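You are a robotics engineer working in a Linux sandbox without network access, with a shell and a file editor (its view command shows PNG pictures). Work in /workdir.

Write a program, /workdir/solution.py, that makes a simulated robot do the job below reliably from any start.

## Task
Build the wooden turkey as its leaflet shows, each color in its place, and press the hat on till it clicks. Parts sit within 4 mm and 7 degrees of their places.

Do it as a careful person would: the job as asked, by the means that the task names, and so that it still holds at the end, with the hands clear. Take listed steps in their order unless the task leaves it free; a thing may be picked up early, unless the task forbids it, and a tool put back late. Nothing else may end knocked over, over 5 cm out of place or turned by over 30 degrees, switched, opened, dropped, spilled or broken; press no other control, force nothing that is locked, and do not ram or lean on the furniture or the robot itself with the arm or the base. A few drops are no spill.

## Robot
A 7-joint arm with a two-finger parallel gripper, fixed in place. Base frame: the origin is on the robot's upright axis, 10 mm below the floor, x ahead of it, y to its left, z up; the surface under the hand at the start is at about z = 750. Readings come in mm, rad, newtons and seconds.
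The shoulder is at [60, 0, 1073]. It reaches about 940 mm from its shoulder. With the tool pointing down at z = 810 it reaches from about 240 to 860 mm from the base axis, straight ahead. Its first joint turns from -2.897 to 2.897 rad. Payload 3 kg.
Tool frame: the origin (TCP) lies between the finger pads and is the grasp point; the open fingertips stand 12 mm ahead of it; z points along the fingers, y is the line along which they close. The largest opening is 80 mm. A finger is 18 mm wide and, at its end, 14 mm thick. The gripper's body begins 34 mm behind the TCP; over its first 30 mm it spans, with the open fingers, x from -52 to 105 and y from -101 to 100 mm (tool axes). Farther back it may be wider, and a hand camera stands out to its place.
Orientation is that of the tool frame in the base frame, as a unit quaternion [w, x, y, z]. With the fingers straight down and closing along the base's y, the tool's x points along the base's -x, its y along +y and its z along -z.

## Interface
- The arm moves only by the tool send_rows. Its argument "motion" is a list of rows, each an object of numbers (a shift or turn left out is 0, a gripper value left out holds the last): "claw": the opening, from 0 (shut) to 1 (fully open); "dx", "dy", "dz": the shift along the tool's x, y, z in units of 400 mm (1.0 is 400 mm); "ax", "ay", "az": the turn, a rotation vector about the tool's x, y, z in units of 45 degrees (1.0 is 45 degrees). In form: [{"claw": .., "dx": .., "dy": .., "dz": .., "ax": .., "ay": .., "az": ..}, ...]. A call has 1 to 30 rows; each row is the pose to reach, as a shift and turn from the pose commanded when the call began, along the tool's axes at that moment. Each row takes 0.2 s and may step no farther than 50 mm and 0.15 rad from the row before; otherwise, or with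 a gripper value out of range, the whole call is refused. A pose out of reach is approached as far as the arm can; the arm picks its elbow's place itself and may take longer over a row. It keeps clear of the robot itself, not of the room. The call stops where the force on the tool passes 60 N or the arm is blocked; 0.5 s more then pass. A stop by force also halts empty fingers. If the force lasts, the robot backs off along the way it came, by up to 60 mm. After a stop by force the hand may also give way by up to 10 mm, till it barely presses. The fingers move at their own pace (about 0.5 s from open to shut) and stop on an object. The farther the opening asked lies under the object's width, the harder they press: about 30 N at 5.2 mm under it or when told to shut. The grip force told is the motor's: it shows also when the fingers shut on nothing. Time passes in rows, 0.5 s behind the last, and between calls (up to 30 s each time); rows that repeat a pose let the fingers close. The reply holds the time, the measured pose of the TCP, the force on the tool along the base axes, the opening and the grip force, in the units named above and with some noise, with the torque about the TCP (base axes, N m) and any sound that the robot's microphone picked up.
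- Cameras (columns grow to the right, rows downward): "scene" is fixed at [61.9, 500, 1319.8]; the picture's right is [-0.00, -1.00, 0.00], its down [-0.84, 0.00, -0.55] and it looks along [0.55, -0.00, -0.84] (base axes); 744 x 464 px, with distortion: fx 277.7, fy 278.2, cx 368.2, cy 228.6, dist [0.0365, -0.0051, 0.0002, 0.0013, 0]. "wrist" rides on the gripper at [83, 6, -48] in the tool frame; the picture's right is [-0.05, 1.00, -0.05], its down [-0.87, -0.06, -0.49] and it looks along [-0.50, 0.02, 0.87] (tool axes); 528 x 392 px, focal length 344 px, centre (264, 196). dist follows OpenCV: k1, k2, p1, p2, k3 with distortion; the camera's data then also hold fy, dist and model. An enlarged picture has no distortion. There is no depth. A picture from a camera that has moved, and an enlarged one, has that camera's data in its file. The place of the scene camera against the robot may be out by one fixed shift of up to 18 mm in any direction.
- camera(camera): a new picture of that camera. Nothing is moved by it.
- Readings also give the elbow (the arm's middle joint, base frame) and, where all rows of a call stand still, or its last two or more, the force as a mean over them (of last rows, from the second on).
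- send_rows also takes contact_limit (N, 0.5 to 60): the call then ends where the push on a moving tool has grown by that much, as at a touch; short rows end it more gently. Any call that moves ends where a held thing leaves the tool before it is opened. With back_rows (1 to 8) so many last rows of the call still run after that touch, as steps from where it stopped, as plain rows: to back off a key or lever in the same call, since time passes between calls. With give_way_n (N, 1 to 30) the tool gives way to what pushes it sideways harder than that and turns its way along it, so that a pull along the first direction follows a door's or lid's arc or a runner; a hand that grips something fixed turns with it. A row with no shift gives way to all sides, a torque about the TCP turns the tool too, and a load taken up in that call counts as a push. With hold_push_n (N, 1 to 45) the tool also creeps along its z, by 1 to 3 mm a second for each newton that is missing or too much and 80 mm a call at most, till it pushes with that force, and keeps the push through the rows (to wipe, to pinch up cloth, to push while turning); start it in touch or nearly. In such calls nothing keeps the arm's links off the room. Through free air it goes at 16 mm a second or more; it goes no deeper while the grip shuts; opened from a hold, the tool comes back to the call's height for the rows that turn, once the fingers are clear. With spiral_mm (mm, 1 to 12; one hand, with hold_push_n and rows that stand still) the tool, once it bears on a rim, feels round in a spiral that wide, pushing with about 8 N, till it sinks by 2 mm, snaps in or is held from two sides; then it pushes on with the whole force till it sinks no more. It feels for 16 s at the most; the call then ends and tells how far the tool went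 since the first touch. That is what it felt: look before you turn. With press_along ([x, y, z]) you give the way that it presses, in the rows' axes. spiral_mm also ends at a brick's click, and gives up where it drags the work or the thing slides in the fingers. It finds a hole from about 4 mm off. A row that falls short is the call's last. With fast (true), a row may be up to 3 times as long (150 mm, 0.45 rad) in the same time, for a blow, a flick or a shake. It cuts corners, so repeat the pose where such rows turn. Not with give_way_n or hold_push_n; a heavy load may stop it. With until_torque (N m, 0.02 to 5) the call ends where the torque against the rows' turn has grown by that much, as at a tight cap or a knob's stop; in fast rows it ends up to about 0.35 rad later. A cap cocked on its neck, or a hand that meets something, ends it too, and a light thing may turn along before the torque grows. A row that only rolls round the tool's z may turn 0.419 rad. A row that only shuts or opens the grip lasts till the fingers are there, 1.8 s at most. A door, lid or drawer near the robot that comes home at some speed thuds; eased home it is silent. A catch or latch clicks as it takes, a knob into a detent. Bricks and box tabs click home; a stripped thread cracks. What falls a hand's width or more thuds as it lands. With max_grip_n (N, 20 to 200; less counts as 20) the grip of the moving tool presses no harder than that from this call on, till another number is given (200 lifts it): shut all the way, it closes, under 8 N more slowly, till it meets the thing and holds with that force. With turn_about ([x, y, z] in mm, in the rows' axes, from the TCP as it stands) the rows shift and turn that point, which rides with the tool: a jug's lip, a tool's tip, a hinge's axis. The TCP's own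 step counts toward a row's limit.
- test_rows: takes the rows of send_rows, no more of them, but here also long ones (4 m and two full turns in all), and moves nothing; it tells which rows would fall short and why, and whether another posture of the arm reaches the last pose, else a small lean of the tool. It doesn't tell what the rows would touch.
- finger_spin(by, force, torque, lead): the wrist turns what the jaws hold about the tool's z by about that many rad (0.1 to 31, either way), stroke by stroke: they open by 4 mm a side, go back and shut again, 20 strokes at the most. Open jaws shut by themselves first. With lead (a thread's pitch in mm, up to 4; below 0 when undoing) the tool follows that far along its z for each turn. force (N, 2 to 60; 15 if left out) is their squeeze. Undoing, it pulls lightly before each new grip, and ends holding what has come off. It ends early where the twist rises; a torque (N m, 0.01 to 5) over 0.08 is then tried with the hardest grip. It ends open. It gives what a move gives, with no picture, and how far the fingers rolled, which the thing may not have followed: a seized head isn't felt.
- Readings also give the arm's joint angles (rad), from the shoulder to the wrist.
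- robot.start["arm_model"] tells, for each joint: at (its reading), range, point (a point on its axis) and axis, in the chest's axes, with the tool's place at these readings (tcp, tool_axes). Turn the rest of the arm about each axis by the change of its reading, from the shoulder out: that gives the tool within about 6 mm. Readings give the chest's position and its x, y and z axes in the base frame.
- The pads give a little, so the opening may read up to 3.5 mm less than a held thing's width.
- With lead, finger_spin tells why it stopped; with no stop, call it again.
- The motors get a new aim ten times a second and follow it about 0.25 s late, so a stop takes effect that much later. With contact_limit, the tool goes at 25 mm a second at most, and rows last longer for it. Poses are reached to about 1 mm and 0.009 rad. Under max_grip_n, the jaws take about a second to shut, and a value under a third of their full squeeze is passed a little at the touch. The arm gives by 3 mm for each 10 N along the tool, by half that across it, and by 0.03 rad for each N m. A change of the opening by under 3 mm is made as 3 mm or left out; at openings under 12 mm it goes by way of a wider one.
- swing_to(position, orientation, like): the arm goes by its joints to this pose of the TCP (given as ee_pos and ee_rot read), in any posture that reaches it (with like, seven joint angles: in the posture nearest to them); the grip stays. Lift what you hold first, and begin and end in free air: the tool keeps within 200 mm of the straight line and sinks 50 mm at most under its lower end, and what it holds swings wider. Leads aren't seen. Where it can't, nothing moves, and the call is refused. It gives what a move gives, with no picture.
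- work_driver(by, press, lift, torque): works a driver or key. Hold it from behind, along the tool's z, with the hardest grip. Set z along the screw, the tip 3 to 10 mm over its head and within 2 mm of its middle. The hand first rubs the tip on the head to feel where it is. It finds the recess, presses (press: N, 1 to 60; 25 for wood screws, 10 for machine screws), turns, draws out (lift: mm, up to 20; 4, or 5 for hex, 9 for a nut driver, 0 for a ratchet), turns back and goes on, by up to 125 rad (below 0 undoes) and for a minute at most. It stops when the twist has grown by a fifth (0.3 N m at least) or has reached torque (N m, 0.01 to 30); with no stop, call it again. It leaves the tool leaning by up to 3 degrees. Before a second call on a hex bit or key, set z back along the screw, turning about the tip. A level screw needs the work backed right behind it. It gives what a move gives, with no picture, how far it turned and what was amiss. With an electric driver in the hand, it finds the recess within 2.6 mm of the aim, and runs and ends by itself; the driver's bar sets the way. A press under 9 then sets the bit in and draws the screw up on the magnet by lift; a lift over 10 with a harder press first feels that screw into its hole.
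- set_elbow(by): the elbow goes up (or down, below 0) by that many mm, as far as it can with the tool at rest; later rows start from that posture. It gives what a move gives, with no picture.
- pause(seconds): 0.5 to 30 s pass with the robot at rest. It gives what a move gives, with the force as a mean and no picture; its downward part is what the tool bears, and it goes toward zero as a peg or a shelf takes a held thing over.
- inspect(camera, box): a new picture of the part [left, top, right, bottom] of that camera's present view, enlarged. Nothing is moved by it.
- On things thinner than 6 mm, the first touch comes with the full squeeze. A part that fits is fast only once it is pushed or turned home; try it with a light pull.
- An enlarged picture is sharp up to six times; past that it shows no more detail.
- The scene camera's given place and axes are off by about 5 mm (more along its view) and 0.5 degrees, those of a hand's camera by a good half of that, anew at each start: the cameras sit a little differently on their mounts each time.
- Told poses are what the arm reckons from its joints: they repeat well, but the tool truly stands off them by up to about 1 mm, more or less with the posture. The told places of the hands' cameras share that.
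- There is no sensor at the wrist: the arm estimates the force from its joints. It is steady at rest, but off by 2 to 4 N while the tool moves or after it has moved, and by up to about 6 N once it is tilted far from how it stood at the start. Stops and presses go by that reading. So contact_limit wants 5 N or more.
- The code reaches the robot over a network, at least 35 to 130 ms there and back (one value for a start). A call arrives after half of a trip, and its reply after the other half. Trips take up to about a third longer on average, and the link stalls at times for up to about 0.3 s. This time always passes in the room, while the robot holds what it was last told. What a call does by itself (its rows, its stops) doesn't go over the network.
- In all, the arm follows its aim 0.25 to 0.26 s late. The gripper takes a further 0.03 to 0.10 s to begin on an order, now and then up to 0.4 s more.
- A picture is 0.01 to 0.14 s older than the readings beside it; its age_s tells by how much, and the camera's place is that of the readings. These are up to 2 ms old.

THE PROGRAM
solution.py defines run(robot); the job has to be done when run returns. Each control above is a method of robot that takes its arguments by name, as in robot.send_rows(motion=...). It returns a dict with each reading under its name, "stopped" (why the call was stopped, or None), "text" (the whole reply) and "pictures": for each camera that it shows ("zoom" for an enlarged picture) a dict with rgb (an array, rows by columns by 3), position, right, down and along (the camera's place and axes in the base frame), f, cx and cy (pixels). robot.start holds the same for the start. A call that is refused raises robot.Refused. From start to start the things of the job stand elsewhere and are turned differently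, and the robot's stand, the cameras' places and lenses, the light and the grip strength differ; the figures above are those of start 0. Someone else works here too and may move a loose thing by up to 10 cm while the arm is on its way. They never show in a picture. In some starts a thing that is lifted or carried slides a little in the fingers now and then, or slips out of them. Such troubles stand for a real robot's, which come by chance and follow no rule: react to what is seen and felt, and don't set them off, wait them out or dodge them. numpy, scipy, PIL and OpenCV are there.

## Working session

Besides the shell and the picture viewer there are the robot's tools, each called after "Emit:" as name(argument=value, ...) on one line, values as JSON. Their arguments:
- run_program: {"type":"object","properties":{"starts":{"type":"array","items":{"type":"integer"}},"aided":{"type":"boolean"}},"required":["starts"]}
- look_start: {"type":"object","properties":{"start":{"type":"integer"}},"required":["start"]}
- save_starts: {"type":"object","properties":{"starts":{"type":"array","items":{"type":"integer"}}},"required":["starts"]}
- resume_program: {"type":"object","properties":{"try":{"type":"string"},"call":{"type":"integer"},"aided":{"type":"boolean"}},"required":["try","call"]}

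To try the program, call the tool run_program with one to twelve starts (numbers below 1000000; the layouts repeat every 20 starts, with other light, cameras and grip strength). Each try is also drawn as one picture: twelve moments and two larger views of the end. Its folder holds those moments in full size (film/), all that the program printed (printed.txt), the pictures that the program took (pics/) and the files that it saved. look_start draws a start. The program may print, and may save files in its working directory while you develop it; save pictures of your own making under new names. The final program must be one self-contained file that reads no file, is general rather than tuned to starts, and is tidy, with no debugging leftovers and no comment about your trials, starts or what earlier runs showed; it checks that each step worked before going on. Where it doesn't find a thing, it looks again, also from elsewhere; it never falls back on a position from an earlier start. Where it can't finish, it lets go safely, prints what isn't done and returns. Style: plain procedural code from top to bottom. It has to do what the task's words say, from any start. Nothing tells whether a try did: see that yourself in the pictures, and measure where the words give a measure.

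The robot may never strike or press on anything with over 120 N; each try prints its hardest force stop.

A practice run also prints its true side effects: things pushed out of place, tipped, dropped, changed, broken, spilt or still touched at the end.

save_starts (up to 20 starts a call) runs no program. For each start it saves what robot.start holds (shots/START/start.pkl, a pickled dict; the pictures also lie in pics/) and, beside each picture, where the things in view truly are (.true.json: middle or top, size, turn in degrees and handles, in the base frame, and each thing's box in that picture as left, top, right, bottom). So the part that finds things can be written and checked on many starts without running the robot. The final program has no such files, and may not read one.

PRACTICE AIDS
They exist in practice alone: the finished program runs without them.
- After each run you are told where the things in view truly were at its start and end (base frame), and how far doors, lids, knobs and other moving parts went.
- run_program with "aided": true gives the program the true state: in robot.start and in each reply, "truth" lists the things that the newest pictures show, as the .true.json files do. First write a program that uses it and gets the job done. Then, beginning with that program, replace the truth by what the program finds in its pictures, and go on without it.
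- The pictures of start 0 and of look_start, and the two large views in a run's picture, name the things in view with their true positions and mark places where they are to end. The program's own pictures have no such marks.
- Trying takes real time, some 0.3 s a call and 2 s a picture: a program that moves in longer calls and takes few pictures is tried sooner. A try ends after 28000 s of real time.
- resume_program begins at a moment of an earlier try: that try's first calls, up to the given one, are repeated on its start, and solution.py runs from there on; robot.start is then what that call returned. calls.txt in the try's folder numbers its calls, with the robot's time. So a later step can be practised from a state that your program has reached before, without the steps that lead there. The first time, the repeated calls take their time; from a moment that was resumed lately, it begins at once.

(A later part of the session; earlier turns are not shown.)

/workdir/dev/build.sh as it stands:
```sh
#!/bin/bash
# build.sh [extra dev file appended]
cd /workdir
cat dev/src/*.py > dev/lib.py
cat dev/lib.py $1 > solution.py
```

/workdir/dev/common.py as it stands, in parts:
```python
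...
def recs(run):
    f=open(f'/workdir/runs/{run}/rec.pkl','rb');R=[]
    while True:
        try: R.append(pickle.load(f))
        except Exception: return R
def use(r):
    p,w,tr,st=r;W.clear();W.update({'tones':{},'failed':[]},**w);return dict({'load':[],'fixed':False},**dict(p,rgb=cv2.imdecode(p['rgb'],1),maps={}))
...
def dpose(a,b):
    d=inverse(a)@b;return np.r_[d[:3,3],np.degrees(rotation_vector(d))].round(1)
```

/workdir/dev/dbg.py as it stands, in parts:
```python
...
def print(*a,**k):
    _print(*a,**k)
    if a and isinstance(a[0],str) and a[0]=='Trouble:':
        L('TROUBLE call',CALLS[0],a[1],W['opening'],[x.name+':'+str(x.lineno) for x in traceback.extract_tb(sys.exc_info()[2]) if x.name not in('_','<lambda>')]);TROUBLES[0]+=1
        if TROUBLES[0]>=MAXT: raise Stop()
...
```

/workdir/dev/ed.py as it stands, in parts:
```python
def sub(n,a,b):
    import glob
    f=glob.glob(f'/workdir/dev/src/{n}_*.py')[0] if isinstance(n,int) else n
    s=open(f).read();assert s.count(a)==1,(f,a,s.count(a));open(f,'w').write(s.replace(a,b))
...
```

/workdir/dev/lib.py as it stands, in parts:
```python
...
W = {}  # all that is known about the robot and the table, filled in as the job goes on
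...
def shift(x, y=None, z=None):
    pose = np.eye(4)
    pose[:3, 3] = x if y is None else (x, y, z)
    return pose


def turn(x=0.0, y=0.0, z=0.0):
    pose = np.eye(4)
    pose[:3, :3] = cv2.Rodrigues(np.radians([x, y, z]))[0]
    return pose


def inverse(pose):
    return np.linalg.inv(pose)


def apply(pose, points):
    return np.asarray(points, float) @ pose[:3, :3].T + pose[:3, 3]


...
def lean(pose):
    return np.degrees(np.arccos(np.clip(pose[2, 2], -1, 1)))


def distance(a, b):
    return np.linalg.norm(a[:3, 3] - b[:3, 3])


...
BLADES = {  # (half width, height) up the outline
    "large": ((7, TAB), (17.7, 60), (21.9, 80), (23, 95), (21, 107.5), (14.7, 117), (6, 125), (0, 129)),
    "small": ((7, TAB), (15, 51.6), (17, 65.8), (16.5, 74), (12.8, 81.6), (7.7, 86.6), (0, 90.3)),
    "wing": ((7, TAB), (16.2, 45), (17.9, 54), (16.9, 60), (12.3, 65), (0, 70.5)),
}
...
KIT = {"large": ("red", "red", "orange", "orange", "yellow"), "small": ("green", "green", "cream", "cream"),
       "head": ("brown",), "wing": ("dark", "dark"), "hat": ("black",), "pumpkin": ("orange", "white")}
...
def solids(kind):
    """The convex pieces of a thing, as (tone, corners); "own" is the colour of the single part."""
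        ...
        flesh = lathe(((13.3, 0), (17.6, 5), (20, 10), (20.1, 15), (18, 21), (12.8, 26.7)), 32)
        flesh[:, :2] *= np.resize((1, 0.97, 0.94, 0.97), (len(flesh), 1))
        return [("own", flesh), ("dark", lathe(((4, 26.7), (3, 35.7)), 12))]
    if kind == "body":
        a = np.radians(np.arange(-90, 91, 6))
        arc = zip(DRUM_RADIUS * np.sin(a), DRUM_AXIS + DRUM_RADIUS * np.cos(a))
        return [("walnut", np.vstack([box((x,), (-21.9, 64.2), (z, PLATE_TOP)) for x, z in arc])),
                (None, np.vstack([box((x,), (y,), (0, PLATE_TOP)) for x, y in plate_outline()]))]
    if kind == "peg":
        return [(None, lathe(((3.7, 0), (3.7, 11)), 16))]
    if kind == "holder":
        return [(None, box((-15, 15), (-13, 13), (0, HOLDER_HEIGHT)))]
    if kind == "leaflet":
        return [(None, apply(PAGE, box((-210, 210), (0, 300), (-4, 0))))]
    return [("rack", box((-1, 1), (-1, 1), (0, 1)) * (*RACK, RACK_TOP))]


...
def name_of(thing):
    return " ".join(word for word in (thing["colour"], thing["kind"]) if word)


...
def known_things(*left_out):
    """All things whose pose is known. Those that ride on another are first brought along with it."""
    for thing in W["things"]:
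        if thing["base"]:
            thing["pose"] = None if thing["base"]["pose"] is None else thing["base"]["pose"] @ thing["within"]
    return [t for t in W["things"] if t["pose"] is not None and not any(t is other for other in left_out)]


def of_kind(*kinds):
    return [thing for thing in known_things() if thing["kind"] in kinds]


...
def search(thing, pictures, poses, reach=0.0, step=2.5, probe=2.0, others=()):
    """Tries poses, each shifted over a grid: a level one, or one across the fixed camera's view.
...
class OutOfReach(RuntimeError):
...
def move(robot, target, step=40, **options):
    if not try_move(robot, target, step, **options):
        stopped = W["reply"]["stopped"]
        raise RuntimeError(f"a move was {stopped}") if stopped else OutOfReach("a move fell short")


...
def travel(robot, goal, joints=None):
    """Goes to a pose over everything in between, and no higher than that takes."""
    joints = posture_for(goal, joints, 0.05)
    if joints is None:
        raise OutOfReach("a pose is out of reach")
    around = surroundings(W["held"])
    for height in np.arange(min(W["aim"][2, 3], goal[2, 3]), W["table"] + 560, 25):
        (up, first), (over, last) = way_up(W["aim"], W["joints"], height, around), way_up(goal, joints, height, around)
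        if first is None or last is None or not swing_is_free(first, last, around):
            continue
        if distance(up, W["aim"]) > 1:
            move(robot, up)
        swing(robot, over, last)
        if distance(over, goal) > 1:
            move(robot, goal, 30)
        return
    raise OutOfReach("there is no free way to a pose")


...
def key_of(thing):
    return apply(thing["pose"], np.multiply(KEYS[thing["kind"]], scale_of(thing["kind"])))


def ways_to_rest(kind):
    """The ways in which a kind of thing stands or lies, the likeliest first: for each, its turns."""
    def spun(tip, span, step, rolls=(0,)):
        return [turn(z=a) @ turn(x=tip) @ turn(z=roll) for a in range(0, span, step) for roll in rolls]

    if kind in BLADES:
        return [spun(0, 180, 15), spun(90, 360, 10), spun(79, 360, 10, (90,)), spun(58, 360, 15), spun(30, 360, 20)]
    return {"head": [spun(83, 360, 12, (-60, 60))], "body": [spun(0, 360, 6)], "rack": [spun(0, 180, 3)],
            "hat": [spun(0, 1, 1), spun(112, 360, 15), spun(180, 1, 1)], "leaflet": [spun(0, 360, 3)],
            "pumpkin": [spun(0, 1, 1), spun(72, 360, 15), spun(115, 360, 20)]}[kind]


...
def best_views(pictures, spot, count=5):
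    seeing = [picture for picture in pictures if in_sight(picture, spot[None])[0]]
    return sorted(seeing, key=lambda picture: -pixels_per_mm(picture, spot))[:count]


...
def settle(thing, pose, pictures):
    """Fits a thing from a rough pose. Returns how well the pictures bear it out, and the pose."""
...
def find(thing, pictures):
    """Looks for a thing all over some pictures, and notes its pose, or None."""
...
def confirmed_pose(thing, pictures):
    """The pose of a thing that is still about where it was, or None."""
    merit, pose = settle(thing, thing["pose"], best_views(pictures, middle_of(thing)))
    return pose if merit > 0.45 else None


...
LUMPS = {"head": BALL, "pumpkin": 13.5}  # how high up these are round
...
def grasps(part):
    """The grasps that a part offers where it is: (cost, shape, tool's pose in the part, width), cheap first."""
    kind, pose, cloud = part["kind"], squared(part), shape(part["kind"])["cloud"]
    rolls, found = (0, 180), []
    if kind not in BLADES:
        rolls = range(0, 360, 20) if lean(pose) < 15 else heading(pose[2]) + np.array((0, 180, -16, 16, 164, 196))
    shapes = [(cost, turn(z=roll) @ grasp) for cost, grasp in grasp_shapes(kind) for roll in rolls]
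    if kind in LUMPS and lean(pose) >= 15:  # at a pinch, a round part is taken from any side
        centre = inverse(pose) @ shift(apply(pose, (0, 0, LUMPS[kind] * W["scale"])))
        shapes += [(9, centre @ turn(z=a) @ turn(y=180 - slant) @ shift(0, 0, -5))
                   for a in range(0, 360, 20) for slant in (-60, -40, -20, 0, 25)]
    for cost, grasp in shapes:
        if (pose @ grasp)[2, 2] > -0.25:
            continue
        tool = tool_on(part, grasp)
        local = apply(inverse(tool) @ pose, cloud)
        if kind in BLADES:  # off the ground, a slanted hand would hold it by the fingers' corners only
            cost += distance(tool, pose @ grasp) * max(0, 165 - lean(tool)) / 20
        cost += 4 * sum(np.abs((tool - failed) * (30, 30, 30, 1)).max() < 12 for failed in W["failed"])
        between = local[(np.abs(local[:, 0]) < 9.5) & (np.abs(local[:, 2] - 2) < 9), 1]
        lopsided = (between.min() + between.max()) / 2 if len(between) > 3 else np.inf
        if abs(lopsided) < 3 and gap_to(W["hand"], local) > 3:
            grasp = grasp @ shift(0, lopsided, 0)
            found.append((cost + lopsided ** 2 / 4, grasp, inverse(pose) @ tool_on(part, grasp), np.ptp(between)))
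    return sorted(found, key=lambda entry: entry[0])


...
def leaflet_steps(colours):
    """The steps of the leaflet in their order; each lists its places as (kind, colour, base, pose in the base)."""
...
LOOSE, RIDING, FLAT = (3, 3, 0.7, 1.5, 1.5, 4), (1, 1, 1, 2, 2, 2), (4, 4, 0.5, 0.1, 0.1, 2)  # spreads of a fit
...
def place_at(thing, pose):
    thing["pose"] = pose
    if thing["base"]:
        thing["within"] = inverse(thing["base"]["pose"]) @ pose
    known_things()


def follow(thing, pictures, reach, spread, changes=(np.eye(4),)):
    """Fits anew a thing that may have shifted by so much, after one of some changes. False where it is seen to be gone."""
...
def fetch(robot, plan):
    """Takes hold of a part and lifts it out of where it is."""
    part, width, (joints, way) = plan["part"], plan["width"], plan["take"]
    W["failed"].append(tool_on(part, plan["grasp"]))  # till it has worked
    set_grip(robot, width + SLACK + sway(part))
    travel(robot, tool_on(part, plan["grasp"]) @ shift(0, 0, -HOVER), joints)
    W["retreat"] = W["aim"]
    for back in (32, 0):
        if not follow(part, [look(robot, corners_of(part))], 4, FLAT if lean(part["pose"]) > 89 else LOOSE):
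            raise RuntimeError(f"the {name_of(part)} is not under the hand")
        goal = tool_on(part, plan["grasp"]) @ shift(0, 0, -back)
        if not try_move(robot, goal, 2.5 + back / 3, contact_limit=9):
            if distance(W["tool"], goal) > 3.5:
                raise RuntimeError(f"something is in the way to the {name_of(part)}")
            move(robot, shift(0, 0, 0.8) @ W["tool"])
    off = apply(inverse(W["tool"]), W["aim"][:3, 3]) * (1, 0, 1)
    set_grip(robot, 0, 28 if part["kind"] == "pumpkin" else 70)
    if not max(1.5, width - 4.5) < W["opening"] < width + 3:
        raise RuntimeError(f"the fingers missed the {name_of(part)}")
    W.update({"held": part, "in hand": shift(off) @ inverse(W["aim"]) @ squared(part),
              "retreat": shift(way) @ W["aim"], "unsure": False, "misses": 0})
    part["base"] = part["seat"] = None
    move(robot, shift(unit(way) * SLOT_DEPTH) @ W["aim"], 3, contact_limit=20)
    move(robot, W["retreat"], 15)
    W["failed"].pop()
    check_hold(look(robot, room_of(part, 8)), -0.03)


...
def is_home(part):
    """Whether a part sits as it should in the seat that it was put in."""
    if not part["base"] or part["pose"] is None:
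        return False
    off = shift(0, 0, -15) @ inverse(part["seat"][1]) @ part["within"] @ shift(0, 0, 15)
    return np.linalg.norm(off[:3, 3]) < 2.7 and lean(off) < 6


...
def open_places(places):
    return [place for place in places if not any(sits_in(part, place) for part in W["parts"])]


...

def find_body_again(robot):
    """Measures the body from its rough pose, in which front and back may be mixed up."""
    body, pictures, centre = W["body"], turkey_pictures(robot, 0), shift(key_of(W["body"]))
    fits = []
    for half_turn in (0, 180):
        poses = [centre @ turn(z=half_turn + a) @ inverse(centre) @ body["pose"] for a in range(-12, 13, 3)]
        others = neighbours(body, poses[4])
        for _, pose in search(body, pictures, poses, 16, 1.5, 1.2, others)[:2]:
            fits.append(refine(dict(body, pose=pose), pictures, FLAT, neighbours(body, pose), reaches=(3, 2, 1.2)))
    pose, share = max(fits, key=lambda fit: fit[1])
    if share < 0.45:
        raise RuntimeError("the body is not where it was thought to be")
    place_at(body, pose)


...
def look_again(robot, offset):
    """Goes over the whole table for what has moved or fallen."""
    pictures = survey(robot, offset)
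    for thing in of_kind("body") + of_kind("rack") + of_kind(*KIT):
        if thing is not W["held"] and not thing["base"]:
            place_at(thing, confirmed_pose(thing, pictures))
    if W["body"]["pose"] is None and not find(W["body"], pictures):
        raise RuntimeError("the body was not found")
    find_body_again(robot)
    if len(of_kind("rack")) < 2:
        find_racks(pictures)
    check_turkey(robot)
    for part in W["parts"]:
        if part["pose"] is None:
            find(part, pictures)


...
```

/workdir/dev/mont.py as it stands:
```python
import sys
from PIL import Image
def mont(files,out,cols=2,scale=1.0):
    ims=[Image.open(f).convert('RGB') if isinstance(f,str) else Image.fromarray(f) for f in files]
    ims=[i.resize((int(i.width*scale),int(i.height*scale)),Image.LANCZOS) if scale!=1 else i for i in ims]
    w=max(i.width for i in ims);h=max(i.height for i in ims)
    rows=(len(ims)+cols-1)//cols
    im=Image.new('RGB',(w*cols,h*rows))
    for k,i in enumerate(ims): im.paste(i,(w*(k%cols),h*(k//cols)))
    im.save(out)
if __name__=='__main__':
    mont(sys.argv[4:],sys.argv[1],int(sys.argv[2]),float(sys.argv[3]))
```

View /workdir/view/s.png

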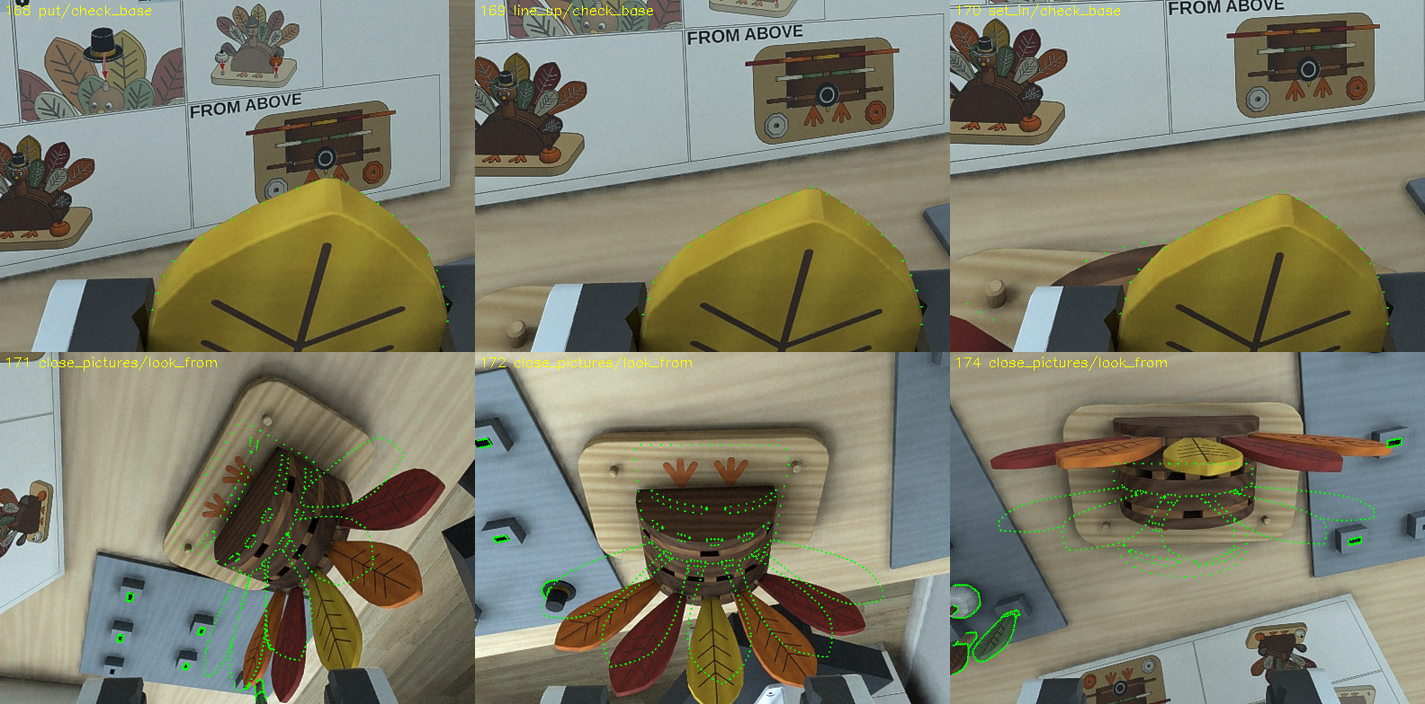

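```bash
cd /workdir; cat dev/src/2_fit.py; cat dev/common.py | head -60
```

```text
# ---------------------------------------------------------------- fitting things to pictures

FINGER = np.vstack([box((-9.5, 9.5), (-0.3, 15), (12.5,)), box((-11, 11), (-0.3, 27), (-40, -24))])
FINGER_FACES = faces_of(FINGER)


def picture_from(raw, fixed=False):
    """A picture with what the hand did just then. Those of the fixed camera get the hand camera's colours."""
    told = shift(raw["position"])
    told[:3, :3] = Rotation.from_matrix(np.array([raw["right"], raw["down"], raw["along"]]).T).as_matrix()
    rgb = np.clip(np.asarray(raw["rgb"]) * (W["scene gain"] if fixed else 1), 0, 255).astype(np.uint8)
    return {"rgb": rgb, "told": told, "f": raw["f"], "centre": np.array([raw["cx"] - 0.5, raw["cy"] - 0.5]),
            "fixed": fixed, "maps": {}, "tool": W["tool"], "load": [dict(W["held"])] if W["held"] else [],
            "fingers": [W["tool"] @ turn(z=side) @ shift(0, W["opening"] / 2, 0) for side in (0, 180)]}


def eye(picture):
    return picture["told"] if picture["fixed"] else picture["told"] @ W["mount"]


def project(picture, points, camera=None):
    camera = eye(picture) if camera is None else camera
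    local = (points - camera[:3, 3]) @ camera[:3, :3]
    return local[..., :2] / np.maximum(local[..., 2:], 5.0) * picture["f"] + picture["centre"]


def pixels_per_mm(picture, point):
    return picture["f"] / np.linalg.norm(point - eye(picture)[:3, 3])


def in_frame(picture, pixels, margin=3):
    size = np.array(picture["rgb"].shape[1::-1])
    return np.all((pixels >= margin) & (pixels <= size - 1 - margin), axis=-1)


def sample(image, pixels):
    grid = pixels.reshape(len(pixels), -1, 2).astype(np.float32)
    values = cv2.remap(image, grid, None, cv2.INTER_LINEAR, borderMode=cv2.BORDER_REPLICATE)
    return values.reshape(pixels.shape[:-1] + image.shape[2:])


def tone_of(rgb):
    logs = np.log(np.asarray(rgb, np.float32) + 8)
    return np.stack([logs[..., 0] - logs[..., 1], logs[..., 1] - logs[..., 2], logs.mean(-1)], -1)


def likeness(tones, name):
    """How well measured tones agree with that of a colour or a part, from 0 to 1. Shade is allowed for."""
    colour = name.split()[0]
    wanted = np.array(W["tones"].get(name, TONES[colour]))
    strength, along = np.hypot(*wanted[:2]), unit(wanted[:2] + 1e-6)
    grain = 0.085 if colour == "black" else 0.038
    off = tones - (W["neutral"] + wanted).astype(np.float32)
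    error = ((off[..., 0] * along[0] + off[..., 1] * along[1]) / (grain + 0.26 * strength)) ** 2
    error += ((off[..., 0] * along[1] - off[..., 1] * along[0]) / (grain + 0.12 * strength)) ** 2
    error += (off[..., 2] / (0.35 if colour in ("white", "black") else 0.55)) ** 2
    return np.exp(-error / 2).astype(np.float32)


def veined(picture, scale):
    """Where a picture, at so many pixels per mm, shows a mesh of fine dark lines on cream, from 0 to 1."""
    def shaped(image, how, width):
        size = 2 * max(1, round(width * scale / 2)) + 1
        return cv2.morphologyEx(image, how, cv2.getStructuringElement(cv2.MORPH_ELLIPSE, (size, size)))

    shrink = min(1, 1.5 / scale)
    image = cv2.resize(picture["rgb"], None, fx=shrink, fy=shrink, interpolation=cv2.INTER_AREA)
    scale *= shrink
    filled = tone_of(shaped(image, cv2.MORPH_CLOSE, 4.5))
    lines = np.clip((filled - tone_of(image))[..., 2] / 0.2 - 0.7, 0, 1) * np.sqrt(likeness(filled, "cream"))
    mesh = shaped(shaped(lines, cv2.MORPH_CLOSE, 9), cv2.MORPH_ERODE, 5)
    return cv2.resize(cv2.blur(shaped(mesh, cv2.MORPH_DILATE, 13), (3, 3)), picture["rgb"].shape[1::-1])


def tone_map(picture, name, scale):
    """A picture's likeness to a tone; for "mark", its brightness. Veins tell cream from a pale table."""
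    if name not in picture["maps"]:
        tones = tone_of(cv2.GaussianBlur(picture["rgb"].astype(np.float32), (0, 0), 0.9))
        picture["maps"][name] = tones[..., 2] / 0.4 if name == "mark" else likeness(tones, name)
        if name.startswith("cream"):
            picture["maps"][name] += veined(picture, scale)
    return picture["maps"][name]


def blockers(picture, things):
    """The convex pieces that may hide something in a picture: (tone, faces, pose, middle, radius)."""
    found = [(None, FINGER_FACES, pose, apply(pose, (0, 12, -14)), 34) for pose in picture["fingers"]]
    if picture["fixed"]:
        found += [(None, faces, picture["tool"], picture["tool"][:3, 3], 300) for _, faces in W["hand"]]
    for thing in (*things, *picture["load"]):
        model = shape(thing["kind"])
        found += [(name_of(thing) if tone == "own" else None, faces, thing["pose"], middle_of(thing),
                   model["radius"]) for tone, _, faces in model["pieces"]]
    return found


def crosses(faces, pose, start, ends, beyond):
    """Which sight lines meet a convex piece: before their ends, or anywhere where beyond is set."""
    origin = (start - pose[:3, 3]) @ pose[:3, :3]
    rate = ((ends - start) @ pose[:3, :3]) @ faces[:, :3].T
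    where = -(faces[:, :3] @ origin + faces[:, 3] + 0.2) / np.where(np.abs(rate) < 1e-9, 1e-9, rate)
    enters = np.where(rate < 0, where, 0).max(1, initial=0)
    leaves = np.where(rate >= 0, where, np.inf).min(1, initial=np.inf)
    return (enters < leaves) & ((enters < 1) | beyond)


def hidden(picture, points, pieces, tones):
    start = eye(picture)[:3, 3]
    rays = unit(points - start)
    result = np.zeros(len(points), bool)
    for tone, faces, pose, middle, radius in pieces:
        to_middle = middle - start
        near = np.flatnonzero(to_middle @ to_middle - (rays @ to_middle) ** 2 < radius ** 2)
        if len(near):
            result[near] |= crosses(faces, pose, start, points[near], tones[near] == tone)
    return result


def outline(thing, picture, count, others):
    """Points on the edges of a thing that a picture should show, their outward normals in the
    picture, and the tones on their inner sides."""
    model, pose, start = shape(thing["kind"]), thing["pose"], eye(picture)[:3, 3]
    spacing = max(2.0, 5 * model["radius"] * pixels_per_mm(picture, middle_of(thing)) / count)
    names = [name_of(thing) if piece[0] == "own" else piece[0] for piece in model["pieces"]]
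    spots = model["marks"]
    place, dark, normal = apply(pose, spots[:, :3]), spots[:, 3:6] @ pose[:3, :3].T, spots[:, 6:9] @ pose[:3, :3].T
    view = unit(start - place)
    facing, slope = (view * normal).sum(1), (view * dark).sum(1)
    seen = (facing > 0.35) & (slope > spots[:, 9] * facing) & (slope < spots[:, 10] * facing)
    along = unit(project(picture, place + np.cross(normal, dark)) - project(picture, place))
    points, normals, owners = [place[seen]], [(along[:, ::-1] * (-1, 1))[seen]], [np.full(seen.sum(), -1)]
    for index, (tone, corners, _) in enumerate(model["pieces"]):
        if tone is None:
            continue
        corners = apply(pose, corners)
        pixels = project(picture, corners)
        ring = cv2.convexHull(pixels.astype(np.float32), returnPoints=False)[:, 0]
        after = np.roll(ring, -1)
        sides = pixels[after] - pixels[ring]
        lengths = np.linalg.norm(sides, axis=1)
        ends = np.cumsum(lengths)
        at = np.arange(spacing / 2, ends[-1], spacing)[:4 * count]
        side = np.searchsorted(ends, at)
        share = ((ends[side] - at) / lengths[side])[:, None]
        points.append(corners[ring[side]] * share + corners[after[side]] * (1 - share))
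        normals.append(unit(sides[side])[:, ::-1] * (1, -1))
        owners.append(np.full(len(at), index))
    points, normals, owners = np.vstack(points), np.vstack(normals), np.concatenate(owners)
    tones = np.array([str(name) for name in names] + ["mark"])[owners]
    keep = in_frame(picture, project(picture, points)) & ~hidden(picture, points, others, tones)
    for index, (_, _, faces) in enumerate(model["pieces"]):
        rest = np.flatnonzero(keep & (owners != index) & (owners >= 0))
        keep[rest] = ~crosses(faces, pose, start, points[rest], tones[rest] == names[index])
    return points[keep], normals[keep], tones[keep]


def search(thing, pictures, poses, reach=0.0, step=2.5, probe=2.0, others=()):
    """Tries poses, each shifted over a grid: a level one, or one across the fixed camera's view.
    Returns (score, pose) for each, the best first."""
    line = np.arange(-round(reach / step), round(reach / step) + 1) * step
    shifts = box(line, line, (0,))
    if any(picture["fixed"] for picture in pictures):
        shifts = shifts @ eye(pictures[0])[:3, :3].T
    screens = [blockers(picture, others) for picture in pictures]
    results = []
    for pose in poses:
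        total, count = np.zeros(len(shifts)), 0
        for picture, screen in zip(pictures, screens):
            points, normals, tones = outline(dict(thing, pose=pose), picture, 60, screen)
            trimmings = (tones != name_of(thing)).sum() if thing["colour"] else 0
            count += len(points) - 0.6 * trimmings
            scale = pixels_per_mm(picture, pose[:3, 3])
            for tone in set(tones):
                chosen, image = tones == tone, tone_map(picture, tone, scale)
                pixels = project(picture, points[chosen] + shifts[:, None])
                reach_out = normals[chosen] * max(1.5, probe * scale)
                total += np.clip(sample(image, pixels - reach_out) - sample(image, pixels + reach_out), -1, 1).sum(1)
        results.append((total.max() / (count + 10), shift(shifts[total.argmax()]) @ pose))
    return sorted(results, key=lambda result: -result[0])


def find_edges(picture, points, normals, tones, reach):
    """Looks across each outline point for the likeliest edge. Returns its pixel and a weight."""
    pixels = project(picture, points)
    half = int(np.clip(reach * pixels_per_mm(picture, points.mean(0)), 2.5, 40) * 2)
    offsets = np.arange(-half - 6, half + 7) / 2
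    grid = pixels[:, None] + normals[:, None] * offsets[:, None]
    along = normals[:, None, ::-1] * (1, -1)
    image = cv2.GaussianBlur(picture["rgb"].astype(np.float32), (0, 0), 0.7)
    strip = sum(sample(image, grid + along * k) for k in (-1.5, 0, 1.5)) / 3

    def part(by):
        return strip[:, 6 + by:len(offsets) - 6 + by]

    change = (part(-2) + part(-1) - part(1) - part(2)) / np.sqrt(part(0).mean(2, keepdims=True) + 20)
    grey = change.mean(2)
    strength = np.sqrt(grey ** 2 + 4 * change.var(2))
    inner, outer = tone_of((part(-3) + part(-5)) / 2), tone_of((part(3) + part(5)) / 2)
    belief = np.zeros_like(grey)
    for tone in set(tones):
        rows = tones == tone
        if tone == "mark":
            strength[rows] = np.maximum(grey[rows], 0)
            belief[rows] = np.clip((inner[rows] - outer[rows])[..., 2] / 0.3, 0, 2) ** 0.5
        else:
            belief[rows] = (0.1 + likeness(inner[rows], tone) ** 0.5) * (1.2 - likeness(outer[rows], tone))
    peak = (strength[:, 1:-1] >= strength[:, :-2]) & (strength[:, 1:-1] > strength[:, 2:])
    merit = (np.sqrt(strength) * belief * np.exp(-2 * (offsets[6:-6] / half) ** 2))[:, 1:-1] * peak
    rows, best = np.arange(len(points)), merit.argmax(1) + 1
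    before, top, after = (strength[rows, best + k] for k in (-1, 0, 1))
    fine = np.clip((before - after) / np.minimum(2 * (before - 2 * top + after), -1e-6), -0.5, 0.5)
    weight = np.clip(top / 1.5 - 0.4, 0, 1) * np.clip(belief[rows, best] / 0.4, 0, 1) * (merit.max(1) > 0)
    return pixels + normals * (offsets[best + 6] + fine / 2)[:, None], weight


def match(thing, pictures, reach, others):
    """For each picture: outline points, their normals, the edges found and their weights."""
    matches = []
    for picture in pictures:
        points, normals, tones = outline(thing, picture, 160, blockers(picture, others))
        if len(points) > 3:
            matches.append((picture, points, normals, *find_edges(picture, points, normals, tones, reach)))
    return matches


def misfit(matches, motion, mount, fixed_mount=np.eye(4)):
    """How far the edges lie from the moved outline, in units of what a picture can tell."""
    errors = []
    for picture, points, normals, edges, _ in matches:
        pixels = project(picture, apply(motion, points), picture["told"] @ (fixed_mount if picture["fixed"] else mount))
        errors.append(((pixels - edges) * normals).sum(1) / (0.45 + 0.2 * pixels_per_mm(picture, points[0])))
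    return np.concatenate(errors)


def solve(errors_of, values, spread, weights, width):
    """Robust least squares for values that are expected to lie within spread of zero."""
    errors = errors_of(values)
    slopes = np.stack([(errors_of(values + 0.01 * e) - errors) / 0.01 for e in np.eye(len(values))], 1)
    prior, step = 1 / np.square(spread, dtype=float), np.zeros(len(values))
    for limit in width * np.array([3, 2, 1.5, 1, 1, 1]):
        trust = weights / (1 + ((errors + slopes @ step) / limit) ** 2) ** 2 / 4
        step = -np.linalg.solve((slopes.T * trust) @ slopes + np.diag(prior),
                                (slopes.T * trust) @ errors + prior * values)
    return values + step


def nudge(values):
    return shift(values[:3]) @ turn(*values[3:6])


def refine(thing, pictures, spread, others=(), frame=None, reaches=(4, 3, 2, 1.2)):
    """Fits a thing's pose to its edges. spread tells how far it may shift along and turn about the
    axes of frame. Returns the pose and the share of the outline that the pictures bear out."""
    frame = shift(middle_of(thing)) if frame is None else frame
    within = inverse(frame) @ thing["pose"]
    values, share = np.zeros(6), 0.0
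    for reach in reaches:
        pose = frame @ nudge(values) @ within
        matches = match(dict(thing, pose=pose), pictures, reach, others)
        if not matches:
            return thing["pose"], 0.0
        weights, back = np.concatenate([m[4] for m in matches]), within @ inverse(pose)

        def errors_of(v):
            return misfit(matches, frame @ nudge(v) @ back, W["mount"])

        values = solve(errors_of, values, spread, weights, 1 + reach)
        share = weights[np.abs(errors_of(values)) < 2].sum() / (len(weights) + 5)
    return frame @ nudge(values) @ within, share


def calibrate(body, pictures):
    """Finds, from views of the body, its pose, the kit's size and how the camera sits on the hand."""
    values, first, mount, scale = np.zeros(11), body["pose"], W["mount"], W["scale"]

    def placed(v):
        return first @ shift(v[6:9]) @ turn(z=v[9])

    def growth(v):
        return np.diag([1 + v[10] / 100] * 3 + [1])

    share = 0.0
    for reach in (3, 3, 2, 1.5, 1):
        matches = []
        for picture in pictures:
            own = body["pose"]
            if reach > 2:
                own = search(body, [picture], [own @ turn(z=a) for a in (-3, 0, 3)], 14, 1.4, 1.2)[0][1]
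                own = refine(dict(body, pose=own), [picture], (9, 9, 9, 1, 1, 3), reaches=(3, 2, 2))[0]
            matches += [(picture, apply(body["pose"] @ inverse(own), points), *rest)
                        for _, points, *rest in match(dict(body, pose=own), [picture], min(reach, 2), ())]
        if not matches:
            return 0.0
        weights, back = np.concatenate([m[4] for m in matches]), inverse(body["pose"] @ growth(values))

        def errors_of(v):
            return misfit(matches, placed(v) @ growth(v) @ back, mount @ nudge(v))

        values = solve(errors_of, values, (3, 3, 6, 0.4, 0.4, 0.4, 20, 20, 20, 5, 4), weights, 15 if reach > 2 else 3)
        share = weights[np.abs(errors_of(values)) < 2.5].sum() / len(weights)
        body["pose"] = placed(values)
        W.update(mount=mount @ nudge(values), scale=scale * growth(values)[0, 0], shapes={})
    return share

import sys,pickle,time; sys.path.insert(0,'/workdir/dev')
import lib
from lib import *
from mont import mont
np.set_printoptions(precision=2,suppress=True,linewidth=180)
def reset():
    W.clear();W.update(shapes={},scale=.96,mount=np.eye(4),neutral=np.array([-.06,-.03,4.65]))
def rough_neutral(pics):
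    t=np.vstack([tone_of(cv2.resize(p['rgb'][:290],None,fx=.2,fy=.2,interpolation=cv2.INTER_AREA)).reshape(-1,3) for p in pics])
    s=t[:,0]+t[:,1];lo,hi=np.percentile(s,(2,12));W['neutral']=np.median(t[(s>lo)&(s<hi)],0)
def draw(p,things,k=1,crop=None,others=()):
    im=cv2.resize(p['rgb'],None,fx=k,fy=k,interpolation=cv2.INTER_CUBIC);im=np.clip(im*(120/im.mean()),0,255).astype(np.uint8)
    for t in things:
        if t['pose'] is None: continue
        X,n,tn=outline(t,p,120,blockers(p,others))
        for q in project(p,X): cv2.circle(im,tuple(np.int32(((q+.5)*k-.5)*16)),14,(0,255,0),-1,shift=4)
    if crop:
        c=project(p,middle_of(things[0]))*k;im=cv2.getRectSubPix(im,(crop,crop),(float(c[0]),float(c[1])))
    return im
def true_pose(t): return shift(t['centre'][0],t['centre'][1],t['foot_top_z'][0])@turn(z=t['yaw'])
def ortho(P,F,hx,hy,res=1.0,rows=300):
    X=np.stack(np.meshgrid(np.arange(-hx,hx+1e-6,res),-np.arange(-hy,hy+1e-6,res)),-1);X=np.dstack([X,np.zeros(X.shape[:2])]);X=apply(F,X)
    best=np.full(X.shape[:2],-1.);im=np.zeros(X.shape[:2]+(3,),np.uint8)
    for p in P:
        u=project(p,X);ok=in_frame(p,u)&(u[...,1]<rows);w=unit(eye(p)[:3,3]-X)@F[:3,2]*ok
        v=cv2.remap(p['rgb'],u.astype(np.float32),None,cv2.INTER_CUBIC);m=(w>best)&ok;im[m]=v[m];best[m]=w[m]
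    return im
def load(s):
    tr,o,st=pickle.load(open(f'/workdir/runs/010_start{s}/survey.pkl','rb'));reset()
    body,w=pickle.load(open(f'/workdir/dev/cal_{s}.pkl','rb'));W.update(w)
    return tr,[picture_from(x[2],x[1],80) for x in o],body
import glob
def stock(s):
    f=sorted(glob.glob(f'/workdir/runs/*_start{s}/stock.pkl'))[-1];REC,st,w,ans=pickle.load(open(f,'rb'))
    W.clear();W.update(w)
    return [dict(p,rgb=cv2.imdecode(p['rgb'],1),tool=T,joints=q,load=[]) for p,T,q in REC],st,ans
def survey_of(P):
    z=[abs(p['f']-W['lens']['f'])>1 for p in P];i=z.index(True);return [p for p,k in zip(P[i:],z[i:]) if not k]
def recs(run):
    f=open(f'/workdir/runs/{run}/rec.pkl','rb');R=[]
    while True:
        try: R.append(pickle.load(f))
        except Exception: return R
def use(r):
    p,w,tr,st=r;W.clear();W.update({'tones':{},'failed':[]},**w);return dict({'load':[],'fixed':False},**dict(p,rgb=cv2.imdecode(p['rgb'],1),maps={}))
def state(run,call):
    W.clear();W.update(tones={},failed=[]);W.update(pickle.load(open(f'/workdir/runs/{run}/w_{call}.pkl','rb')));[v.update(rgb=np.zeros(v['rgb'],np.uint8)) for v in W.get('lenses',{}).values()]
def dpose(a,b):
    d=inverse(a)@b;return np.r_[d[:3,3],np.degrees(rotation_vector(d))].round(1)
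```

```bash
cd /workdir; export OMP_NUM_THREADS=1 OPENBLAS_NUM_THREADS=1; cat > dev/t_body.py <<'E'
# re-finding the body in recorded look_again surveys
from common import *
def surveys(run):
    R=recs(run);i=0
    while i<len(R):
        if R[i][3][-3:]==['look_again','survey','look_from']:
            j=i
            while j<len(R) and R[j][3][-3:]==['look_again','survey','look_from'] and j-i<14: j+=1
            if j+5<len(R): yield R[i:j],R[j+5]
            i=j
        else: i+=1
if __name__=='__main__':
  for run in sys.argv[1:]:
    for S,nxt in surveys(run):
        true=nxt[1]['body']['pose']
        if true is None: continue
        P=[use(r) for r in S];n=sum(1 for t in W['things'] if t['seat'])
        t0=time.time();ok=find(W['body'],P)
        print(run,S[0][0]['n'],'mounted',n,ok,round(W['body']['merit'],2),ok and dpose(true,W['body']['pose']),round(time.time()-t0),flush=True)
E
ls runs | tail -32 | tr '\n' ' '; (python dev/t_body.py 036_start119 035_start115 > /tmp/a.txt 2>&1 &  python dev/t_body.py 036_start102 035_start108 > /tmp/b.txt 2>&1; wait); cat /tmp/a.txt /tmp/b.txt
```

```text
027_start88 027_start89 027_start90 027_start91 028_start91 029_start91 030_start88 031_start88 032_start93 032_start94 032_start95 032_start96 032_start97 032_start98 033_start95 033_start98 034_start81 034_start91 035_start100 035_start101 035_start102 035_start103 035_start104 035_start105 035_start106 035_start108 035_start112 035_start115 035_start118 035_start119 036_start102 036_start119 036_start119 40 mounted 0 True 0.79 [ 0.5  0.   0.1  0.1 -0.1  0.2] 2
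036_start119 95 mounted 3 True 0.75 [ 0.6  0.2  0.   0.  -0.2  0.2] 2
036_start119 132 mounted 4 True 0.74 [ 0.9  0.2 -0.2  0.  -0.2  0.4] 2
036_start119 189 mounted 5 True 0.49 [ 0.4 -0.  -0.1  0.  -0.1  0.1] 8
036_start119 218 mounted 5 True 0.61 [ 0.5 -0.   0.   0.  -0.2 -0. ] 7
036_start119 298 mounted 9 False 0.3 False 7
036_start119 335 mounted 10 False 0.3 False 7
036_start119 395 mounted 11 False 0.3 False 7
036_start119 435 mounted 11 False 0.3 False 7
036_start119 457 mounted 11 False 0.3 False 8
035_start115 152 mounted 11 True 0.62 [ 0.1  0.2  0.   0.1 -0.   0. ] 7
036_start102 39 mounted 0 True 0.79 [-0.1 -0.1 -0.2 -0.  -0.   0. ] 2
036_start102 127 mounted 5 True 0.74 [-0.  -0.   0.  -0.  -0.   0.1] 2
036_start102 187 mounted 6 True 0.74 [-0.2 -0.3  0.1 -0.1 -0.1 -0. ] 2
036_start102 254 mounted 9 True 0.65 [-0.2 -0.2  0.2 -0.   0.  -0. ] 7
036_start102 291 mounted 10 True 0.66 [-0.4 -0.2 -0.2 -0.  -0.  -0. ] 6
036_start102 351 mounted 11 True 0.65 [ 0.  -0.2  0.  -0.1 -0.  -0. ] 7
036_start102 382 mounted 11 True 0.6 [-0.1 -0.1  0.1 -0.  -0.1  0. ] 7
036_start102 409 mounted 11 True 0.62 [-0.3 -0.  -0.5 -0.  -0.1  0. ] 6
036_start102 436 mounted 11 True 0.64 [-0.2  0.  -0.4 -0.  -0.1 -0. ] 7
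036_start102 465 mounted 11 True 0.61 [-0.2 -0.   0.1 -0.  -0.1 -0. ] 6
036_start102 492 mounted 11 True 0.6 [-0.1 -0.2  0.1 -0.  -0.1  0.1] 6
035_start108 124 mounted 9 False 0.3 False 7
035_start108 232 mounted 12 False 0.3 False 7
035_start108 268 mounted 13 False 0.3 False 8
035_start108 296 mounted 13 False 0.3 False 7
```

```bash
cd /workdir; export OMP_NUM_THREADS=1 OPENBLAS_NUM_THREADS=1; cat dev/ed.py; cat > /tmp/e.py <<'E'
from ed import *
sub(1,'''    if kind == "peg":
''','''    if kind == "turkey":
        return solids("body") + [(name_of(part), apply(part["within"], solids(part["kind"])[0][1] * W["scale"]) / W["scale"])
                                 for part in W["parts"] if part["base"] is W["body"]]
    if kind == "peg":
''')
sub(4,'''    return {"head": [spun(83, 360, 12, (-60, 60))], "body": [spun(0, 360, 6)], "rack": [spun(0, 180, 3)],
            "hat": [spun(0, 1, 1), spun(112, 360, 15), spun(180, 1, 1)], "leaflet": [spun(0, 360, 3)],
            "pumpkin": [spun(0, 1, 1), spun(72, 360, 15), spun(115, 360, 20)]}[kind]
''','''    return {"head": [spun(83, 360, 12, (-60, 60)), spun(0, 360, 30)], "body": [spun(0, 360, 6)],
            "hat": [spun(0, 1, 1), spun(112, 360, 15), spun(180, 1, 1)], "leaflet": [spun(0, 360, 3)],
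            "pumpkin": [spun(0, 1, 1), spun(72, 360, 15), spun(115, 360, 20)], "rack": [spun(0, 180, 3)]}[kind]
''')
sub(5,'''        local = apply(inverse(tool) @ pose, cloud)
        if kind in BLADES:  # off the ground, a slanted hand would hold it by the fingers' corners only
            cost += distance(tool, pose @ grasp) * max(0, 165 - lean(tool)) / 20
''','''        local, lift = apply(inverse(tool) @ pose, cloud), distance(tool, pose @ grasp)
        if kind in LUMPS and lift > 5:
            continue
        if kind in BLADES:  # off the ground, a slanted hand would hold it by the fingers' corners only
            cost += lift * max(0, 165 - lean(tool)) / 20
''')
sub(6,'max(1.5, width - 4.5) <','max(1.5, 0.95 * width - 4.2) <')
sub(6,'''def find_body_again(robot):''','''def find_turkey(pictures):
    """Looks for the body round where it last stood, with the help of what is mounted on it, and then everywhere."""
    body, last = W["body"], W["body"]["pose"]
    turkey, views = dict(body, kind="turkey"), best_views(pictures, key_of(body))
    W["shapes"].pop("turkey", None)
    rough = search(turkey, views, [last @ turn(z=a) for a in range(-48, 49, 8)], 130, 5, 5)[:2]
    moved = search(turkey, views, [pose @ turn(z=a) for _, pose in rough for a in (-5, -2.5, 0, 2.5, 5)], 8, 2, 2.5)[0][1]
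    merit, pose = max((settle(body, start, views) for start in (last, moved)), key=lambda fit: fit[0])
    if merit > 0.35:
        place_at(body, pose)
    elif not find(body, pictures):
        place_at(body, last)
        raise RuntimeError("the body was not found")


def find_body_again(robot):''')
sub(6,'''    for thing in of_kind("body") + of_kind("rack") + of_kind(*KIT):
        if thing is not W["held"] and not thing["base"]:
            place_at(thing, confirmed_pose(thing, pictures))
    if W["body"]["pose"] is None and not find(W["body"], pictures):
        raise RuntimeError("the body was not found")
''','''    find_turkey(pictures)
    for thing in of_kind("rack") + of_kind(*KIT):
        if thing is not W["held"] and not thing["base"]:
            place_at(thing, confirmed_pose(thing, pictures))
''')
E
cd dev; PYTHONPATH=$PYTHONPATH:. python /tmp/e.py; cd ..; dev/build.sh dev/dbg.py
cat > dev/t_body2.py <<'E'
from t_body import *
rng=np.random.default_rng(0)
ME=[];s0=lib.settle
def st(*a):
    r=s0(*a);ME.append(round(float(r[0]),2));return r
lib.settle=st
for run in sys.argv[1:]:
    for S,nxt in surveys(run):
        true=nxt[1]['body']['pose']
        if true is None: continue
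        P=[use(r) for r in S];n=sum(1 for t in W['things'] if t['seat'])
        a=rng.uniform(0,6.3);W['body']['pose']=shift(100*np.cos(a),100*np.sin(a),0)@true@turn(z=rng.uniform(-30,30));known_things()
        t0=time.time();ME.clear()
        try: find_turkey(P)
        except RuntimeError as e: print(e)
        print(run,S[0][0]['n'],'mounted',n,ME[:2],dpose(true,W['body']['pose']),round(time.time()-t0),flush=True)
E
(python dev/t_body2.py 036_start119 035_start115 > /tmp/a.txt 2>&1 &  python dev/t_body2.py 036_start102 035_start108 > /tmp/b.txt 2>&1; wait); cat /tmp/a.txt /tmp/b.txt
```

```text
def sub(n,a,b):
    import glob
    f=glob.glob(f'/workdir/dev/src/{n}_*.py')[0] if isinstance(n,int) else n
    s=open(f).read();assert s.count(a)==1,(f,a,s.count(a));open(f,'w').write(s.replace(a,b))
def fn(name,text):
    """replace a top-level function"""
    import glob,re
    for f in glob.glob('/workdir/dev/src/*.py'):
        s=open(f).read();m=re.search(r'^def '+name+r'\(.*?(?=^\S|\Z)',s+'',re.S|re.M)
        if m:
            e=re.search(r'\n[^\s)]',s[m.start():]);end=m.start()+1+e.start() if e else len(s)
            old=s[m.start():end];tail=old[len(old.rstrip('\n')):]
            open(f,'w').write(s[:m.start()]+(text.strip('\n')+tail if text else '')+s[end:]);return
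    raise KeyError(name)
036_start119 40 mounted 0 [0.05, 0.74] [ 0.4 -0.2 -0.   0.   0.1  0.1] 1
036_start119 95 mounted 3 [0.04, 0.74] [ 0.5 -0.  -0.2 -0.   0.   0.2] 1
036_start119 132 mounted 4 [0.03, 0.71] [ 0.6 -0.2 -0.1 -0.   0.   0.1] 1
036_start119 189 mounted 5 [0.02, 0.54] [ 0.3 -0.1 -0.1 -0.   0.   0.1] 1
036_start119 218 mounted 5 [0.03, 0.59] [ 0.2 -0.2 -0.1 -0.   0.  -0.1] 1
036_start119 298 mounted 9 [0.01, 0.53] [ 0.3 -0.6 -0.1 -0.   0.  -0.2] 1
036_start119 335 mounted 10 [0.0, 0.6] [ 0.6 -0.1 -0.2 -0.   0.1  0.1] 1
036_start119 395 mounted 11 [0.0, 0.47] [ 0.2 -0.3 -0.1 -0.   0.  -0. ] 1
036_start119 435 mounted 11 [0.02, 0.47] [ 0.4 -0.2  0.1 -0.   0.   0.2] 1
036_start119 457 mounted 11 [0.04, 0.46] [ 0.4 -0.2 -0.2 -0.   0.   0. ] 2
035_start115 152 mounted 11 [0.05, 0.61] [0.  0.2 0.1 0.  0.  0.1] 1
036_start102 39 mounted 0 [0.02, 0.78] [-0.1  0.2  0.1  0.  -0.1 -0. ] 1
036_start102 127 mounted 5 [0.03, 0.75] [-0.  -0.   0.  -0.  -0.1  0.1] 1
036_start102 187 mounted 6 [0.03, 0.73] [-0.2 -0.1  0.2 -0.  -0.1 -0.1] 1
036_start102 254 mounted 9 [0.05, 0.68] [-0.3 -0.1 -0.1  0.  -0.   0. ] 1
036_start102 291 mounted 10 [0.02, 0.66] [-0.4 -0.1  0.   0.  -0.1  0.1] 2
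036_start102 351 mounted 11 [0.03, 0.63] [-0.  -0.1  0.  -0.  -0.  -0. ] 2
036_start102 382 mounted 11 [0.08, 0.62] [-0.2 -0.1 -0.1 -0.  -0.1  0.1] 2
036_start102 409 mounted 11 [0.0, 0.62] [-0.4  0.  -0.2  0.  -0.  -0. ] 2
036_start102 436 mounted 11 [0.02, 0.63] [-0.2  0.   0.  -0.   0.   0. ] 2
036_start102 465 mounted 11 [0.02, 0.61] [-0.2  0.   0.1  0.  -0.  -0. ] 2
036_start102 492 mounted 11 [0.0, 0.61] [-0.2 -0.2 -0.2 -0.  -0.1  0.1] 2
035_start108 124 mounted 9 [0.04, 0.57] [-0.1 -0.2  0.2  0.   0.  -0.2] 1
035_start108 232 mounted 12 [0.0, 0.56] [ 0.4 -0.1  0.1  0.   0.  -0.1] 1
035_start108 268 mounted 13 [0.02, 0.59] [-0.9  0.1  0.2  0.  -0.  -0.3] 2
035_start108 296 mounted 13 [0.02, 0.55] [ 0.1 -0.2  0.2  0.   0.  -0.2] 1
```

```bash
cd /workdir; export OMP_NUM_THREADS=1 OPENBLAS_NUM_THREADS=1; cat > /tmp/e.py <<'E'
from ed import *
sub(6,'if merit > 0.35:\n        place_at(body','if merit > 0.3:\n        place_at(body')
sub(3,'move(robot, goal, 30)','move(robot, goal, 5, contact_limit=15)')
E
cd dev; PYTHONPATH=$PYTHONPATH:. python /tmp/e.py; cd ..; dev/build.sh dev/dbg.py
cat > dev/t_absent.py <<'E'
# shares that check_turkey would give for parts that are NOT in their seats (next step), and for those that are
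from common import *
SH=[];r0=lib.refine
def rf(*a,**k):
    r=r0(*a,**k);SH.append(round(float(r[1]),2));return r
lib.refine=rf
play = [shift(0, 0, z + 11) @ turn(x=a, y=b) @ shift(0, 0, -11) for z in range(0, 21, 4) for a in ((0,) if z else (0, -2.3, 2.3)) for b in (0, -3, 3)]
for run in sys.argv[1:]:
    R=recs(run);idx=[i for i,r in enumerate(R) if 'check_turkey' in r[3]]
    groups=[];
    for i in idx:
        if groups and groups[-1][-1]==i-1: groups[-1].append(i)
        else: groups.append([i])
    out=[];pres=[]
    for g in groups:
        P=[use(R[i]) for i in g];steps=leaflet_steps(W['ans']);follow(W['body'],P,10,FLAT)
        op=[open_places(s) for s in steps];op=[o for o in op if o]
        for kind,col,base,within in op[0] if op else []:
            part=[p for p in W['parts'] if p['kind']==kind and p['colour']==col and not p['base']][0]
            old=dict(part);part.update(base=base,within=within,seat=(base,within));known_things();SH.clear()
            ok=follow(part,P,3,(2.5,2.5,2,3,3,3),play);out.append(f"{kind[:2]}{max(SH,default=-1)}{'!' if ok else ''}{'H' if ok and is_home(part) else ''}");part.update(old)
        if not op:
            for part in [t for t in W['things'] if t['seat']]:
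                SH.clear();follow(part,P,3,(2.5,2.5,2,3,3,3),play);pres.append(f"{part['kind'][:2]}{max(SH,default=-1)}")
    print(run,'absent',' '.join(out),'\n     present',' '.join(pres),flush=True)
E
(python dev/t_absent.py 035_start100 035_start101 035_start103 035_start104 > /tmp/a.txt 2>&1 &  python dev/t_absent.py 035_start105 035_start106 035_start112 035_start118 > /tmp/b.txt 2>&1; wait); cat /tmp/a.txt /tmp/b.txt
```

```text
035_start100 absent sm0.14 sm0.16 sm0.11 sm0.16 wi0.18 wi0.25 he0.18 ha0.14 pu0.11 pu0.07 
     present la0.94 la0.97 la0.96 la0.95 la0.98 sm0.88 sm0.84 sm0.94 sm0.9 he0.86 wi0.84 wi0.76 pu0.97 pu0.93
035_start101 absent sm0.12 sm0.21 sm0.16 sm0.18 wi0.25 wi0.23 he0.21 ha0.15 pu0.15 pu0.07 pu0.15 pu0.07 
     present la0.95 la0.92 la0.94 la0.96 la0.97 sm0.86 sm0.96 sm0.92 sm0.91 he0.87 wi0.88 wi0.89 pu0.96 pu0.85
035_start103 absent sm0.22 sm0.22 sm0.11 sm0.1 wi0.17 wi0.25 he0.19 ha0.13 pu0.12 pu0.05 
     present la0.92 la0.96 la0.94 la0.9 la0.97 sm0.8 sm0.83 sm0.9 sm0.91 he0.81 wi0.82 wi0.84 pu0.96 pu0.89
035_start104 absent sm0.15 sm0.2 sm0.14 sm0.18 wi0.24 wi0.29 he0.29 ha0.14 pu0.16 pu0.07 
     present la0.95 la0.93 la0.93 la0.96 la0.98 sm0.84 sm0.96 sm0.89 sm0.93 he0.86 wi0.91 wi0.89 pu0.97 pu0.86
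035_start105 absent sm0.12 sm0.13 sm0.17 sm0.15 wi0.26 wi0.24 he0.22 ha0.17 pu0.06 pu0.13 
     present la0.96 la0.93 la0.95 la0.95 la0.96 sm0.91 sm0.9 sm0.91 sm0.91 he0.84 wi0.91 wi0.89 pu0.94 pu0.91
035_start106 absent sm0.2 sm0.19 sm0.16 sm0.16 wi0.3 wi0.27 wi0.32 wi0.25 wi0.28 wi0.24 wi0.29 wi0.25 wi0.29 wi0.25 wi0.31 wi0.25 wi0.31 wi0.26 wi0.3 wi0.25 wi0.29 wi0.26 wi0.32 wi0.27 wi0.28 wi0.26 wi0.27 wi0.28 wi0.29 wi0.24 wi0.33 wi0.26 he0.19 ha0.15 pu0.06 pu0.14 
     present la0.94 la0.9 la0.93 la0.96 la0.96 sm0.86 sm0.88 sm0.9 sm0.9 he0.86 wi0.87 wi0.92 pu0.96 pu0.84
035_start112 absent sm0.21 sm0.22 sm0.17 sm0.14 wi0.19 wi0.29 he0.19 ha0.13 pu0.06 pu0.12 
     present la0.94 la0.91 la0.93 la0.93 la0.98 sm0.88 sm0.84 sm0.93 sm0.88 he0.83 wi0.9 wi0.9 pu0.94 pu0.89
035_start118 absent sm0.15 sm0.13 sm0.14 sm0.12 wi0.19 wi0.17 he0.14 ha0.13 pu0.05 pu0.1 
     present la0.93 la0.89 la0.92 la0.9 la0.92 sm0.85 sm0.85 sm0.8 sm0.87 he0.83 wi0.77 wi0.85 pu0.96 pu0.85
```

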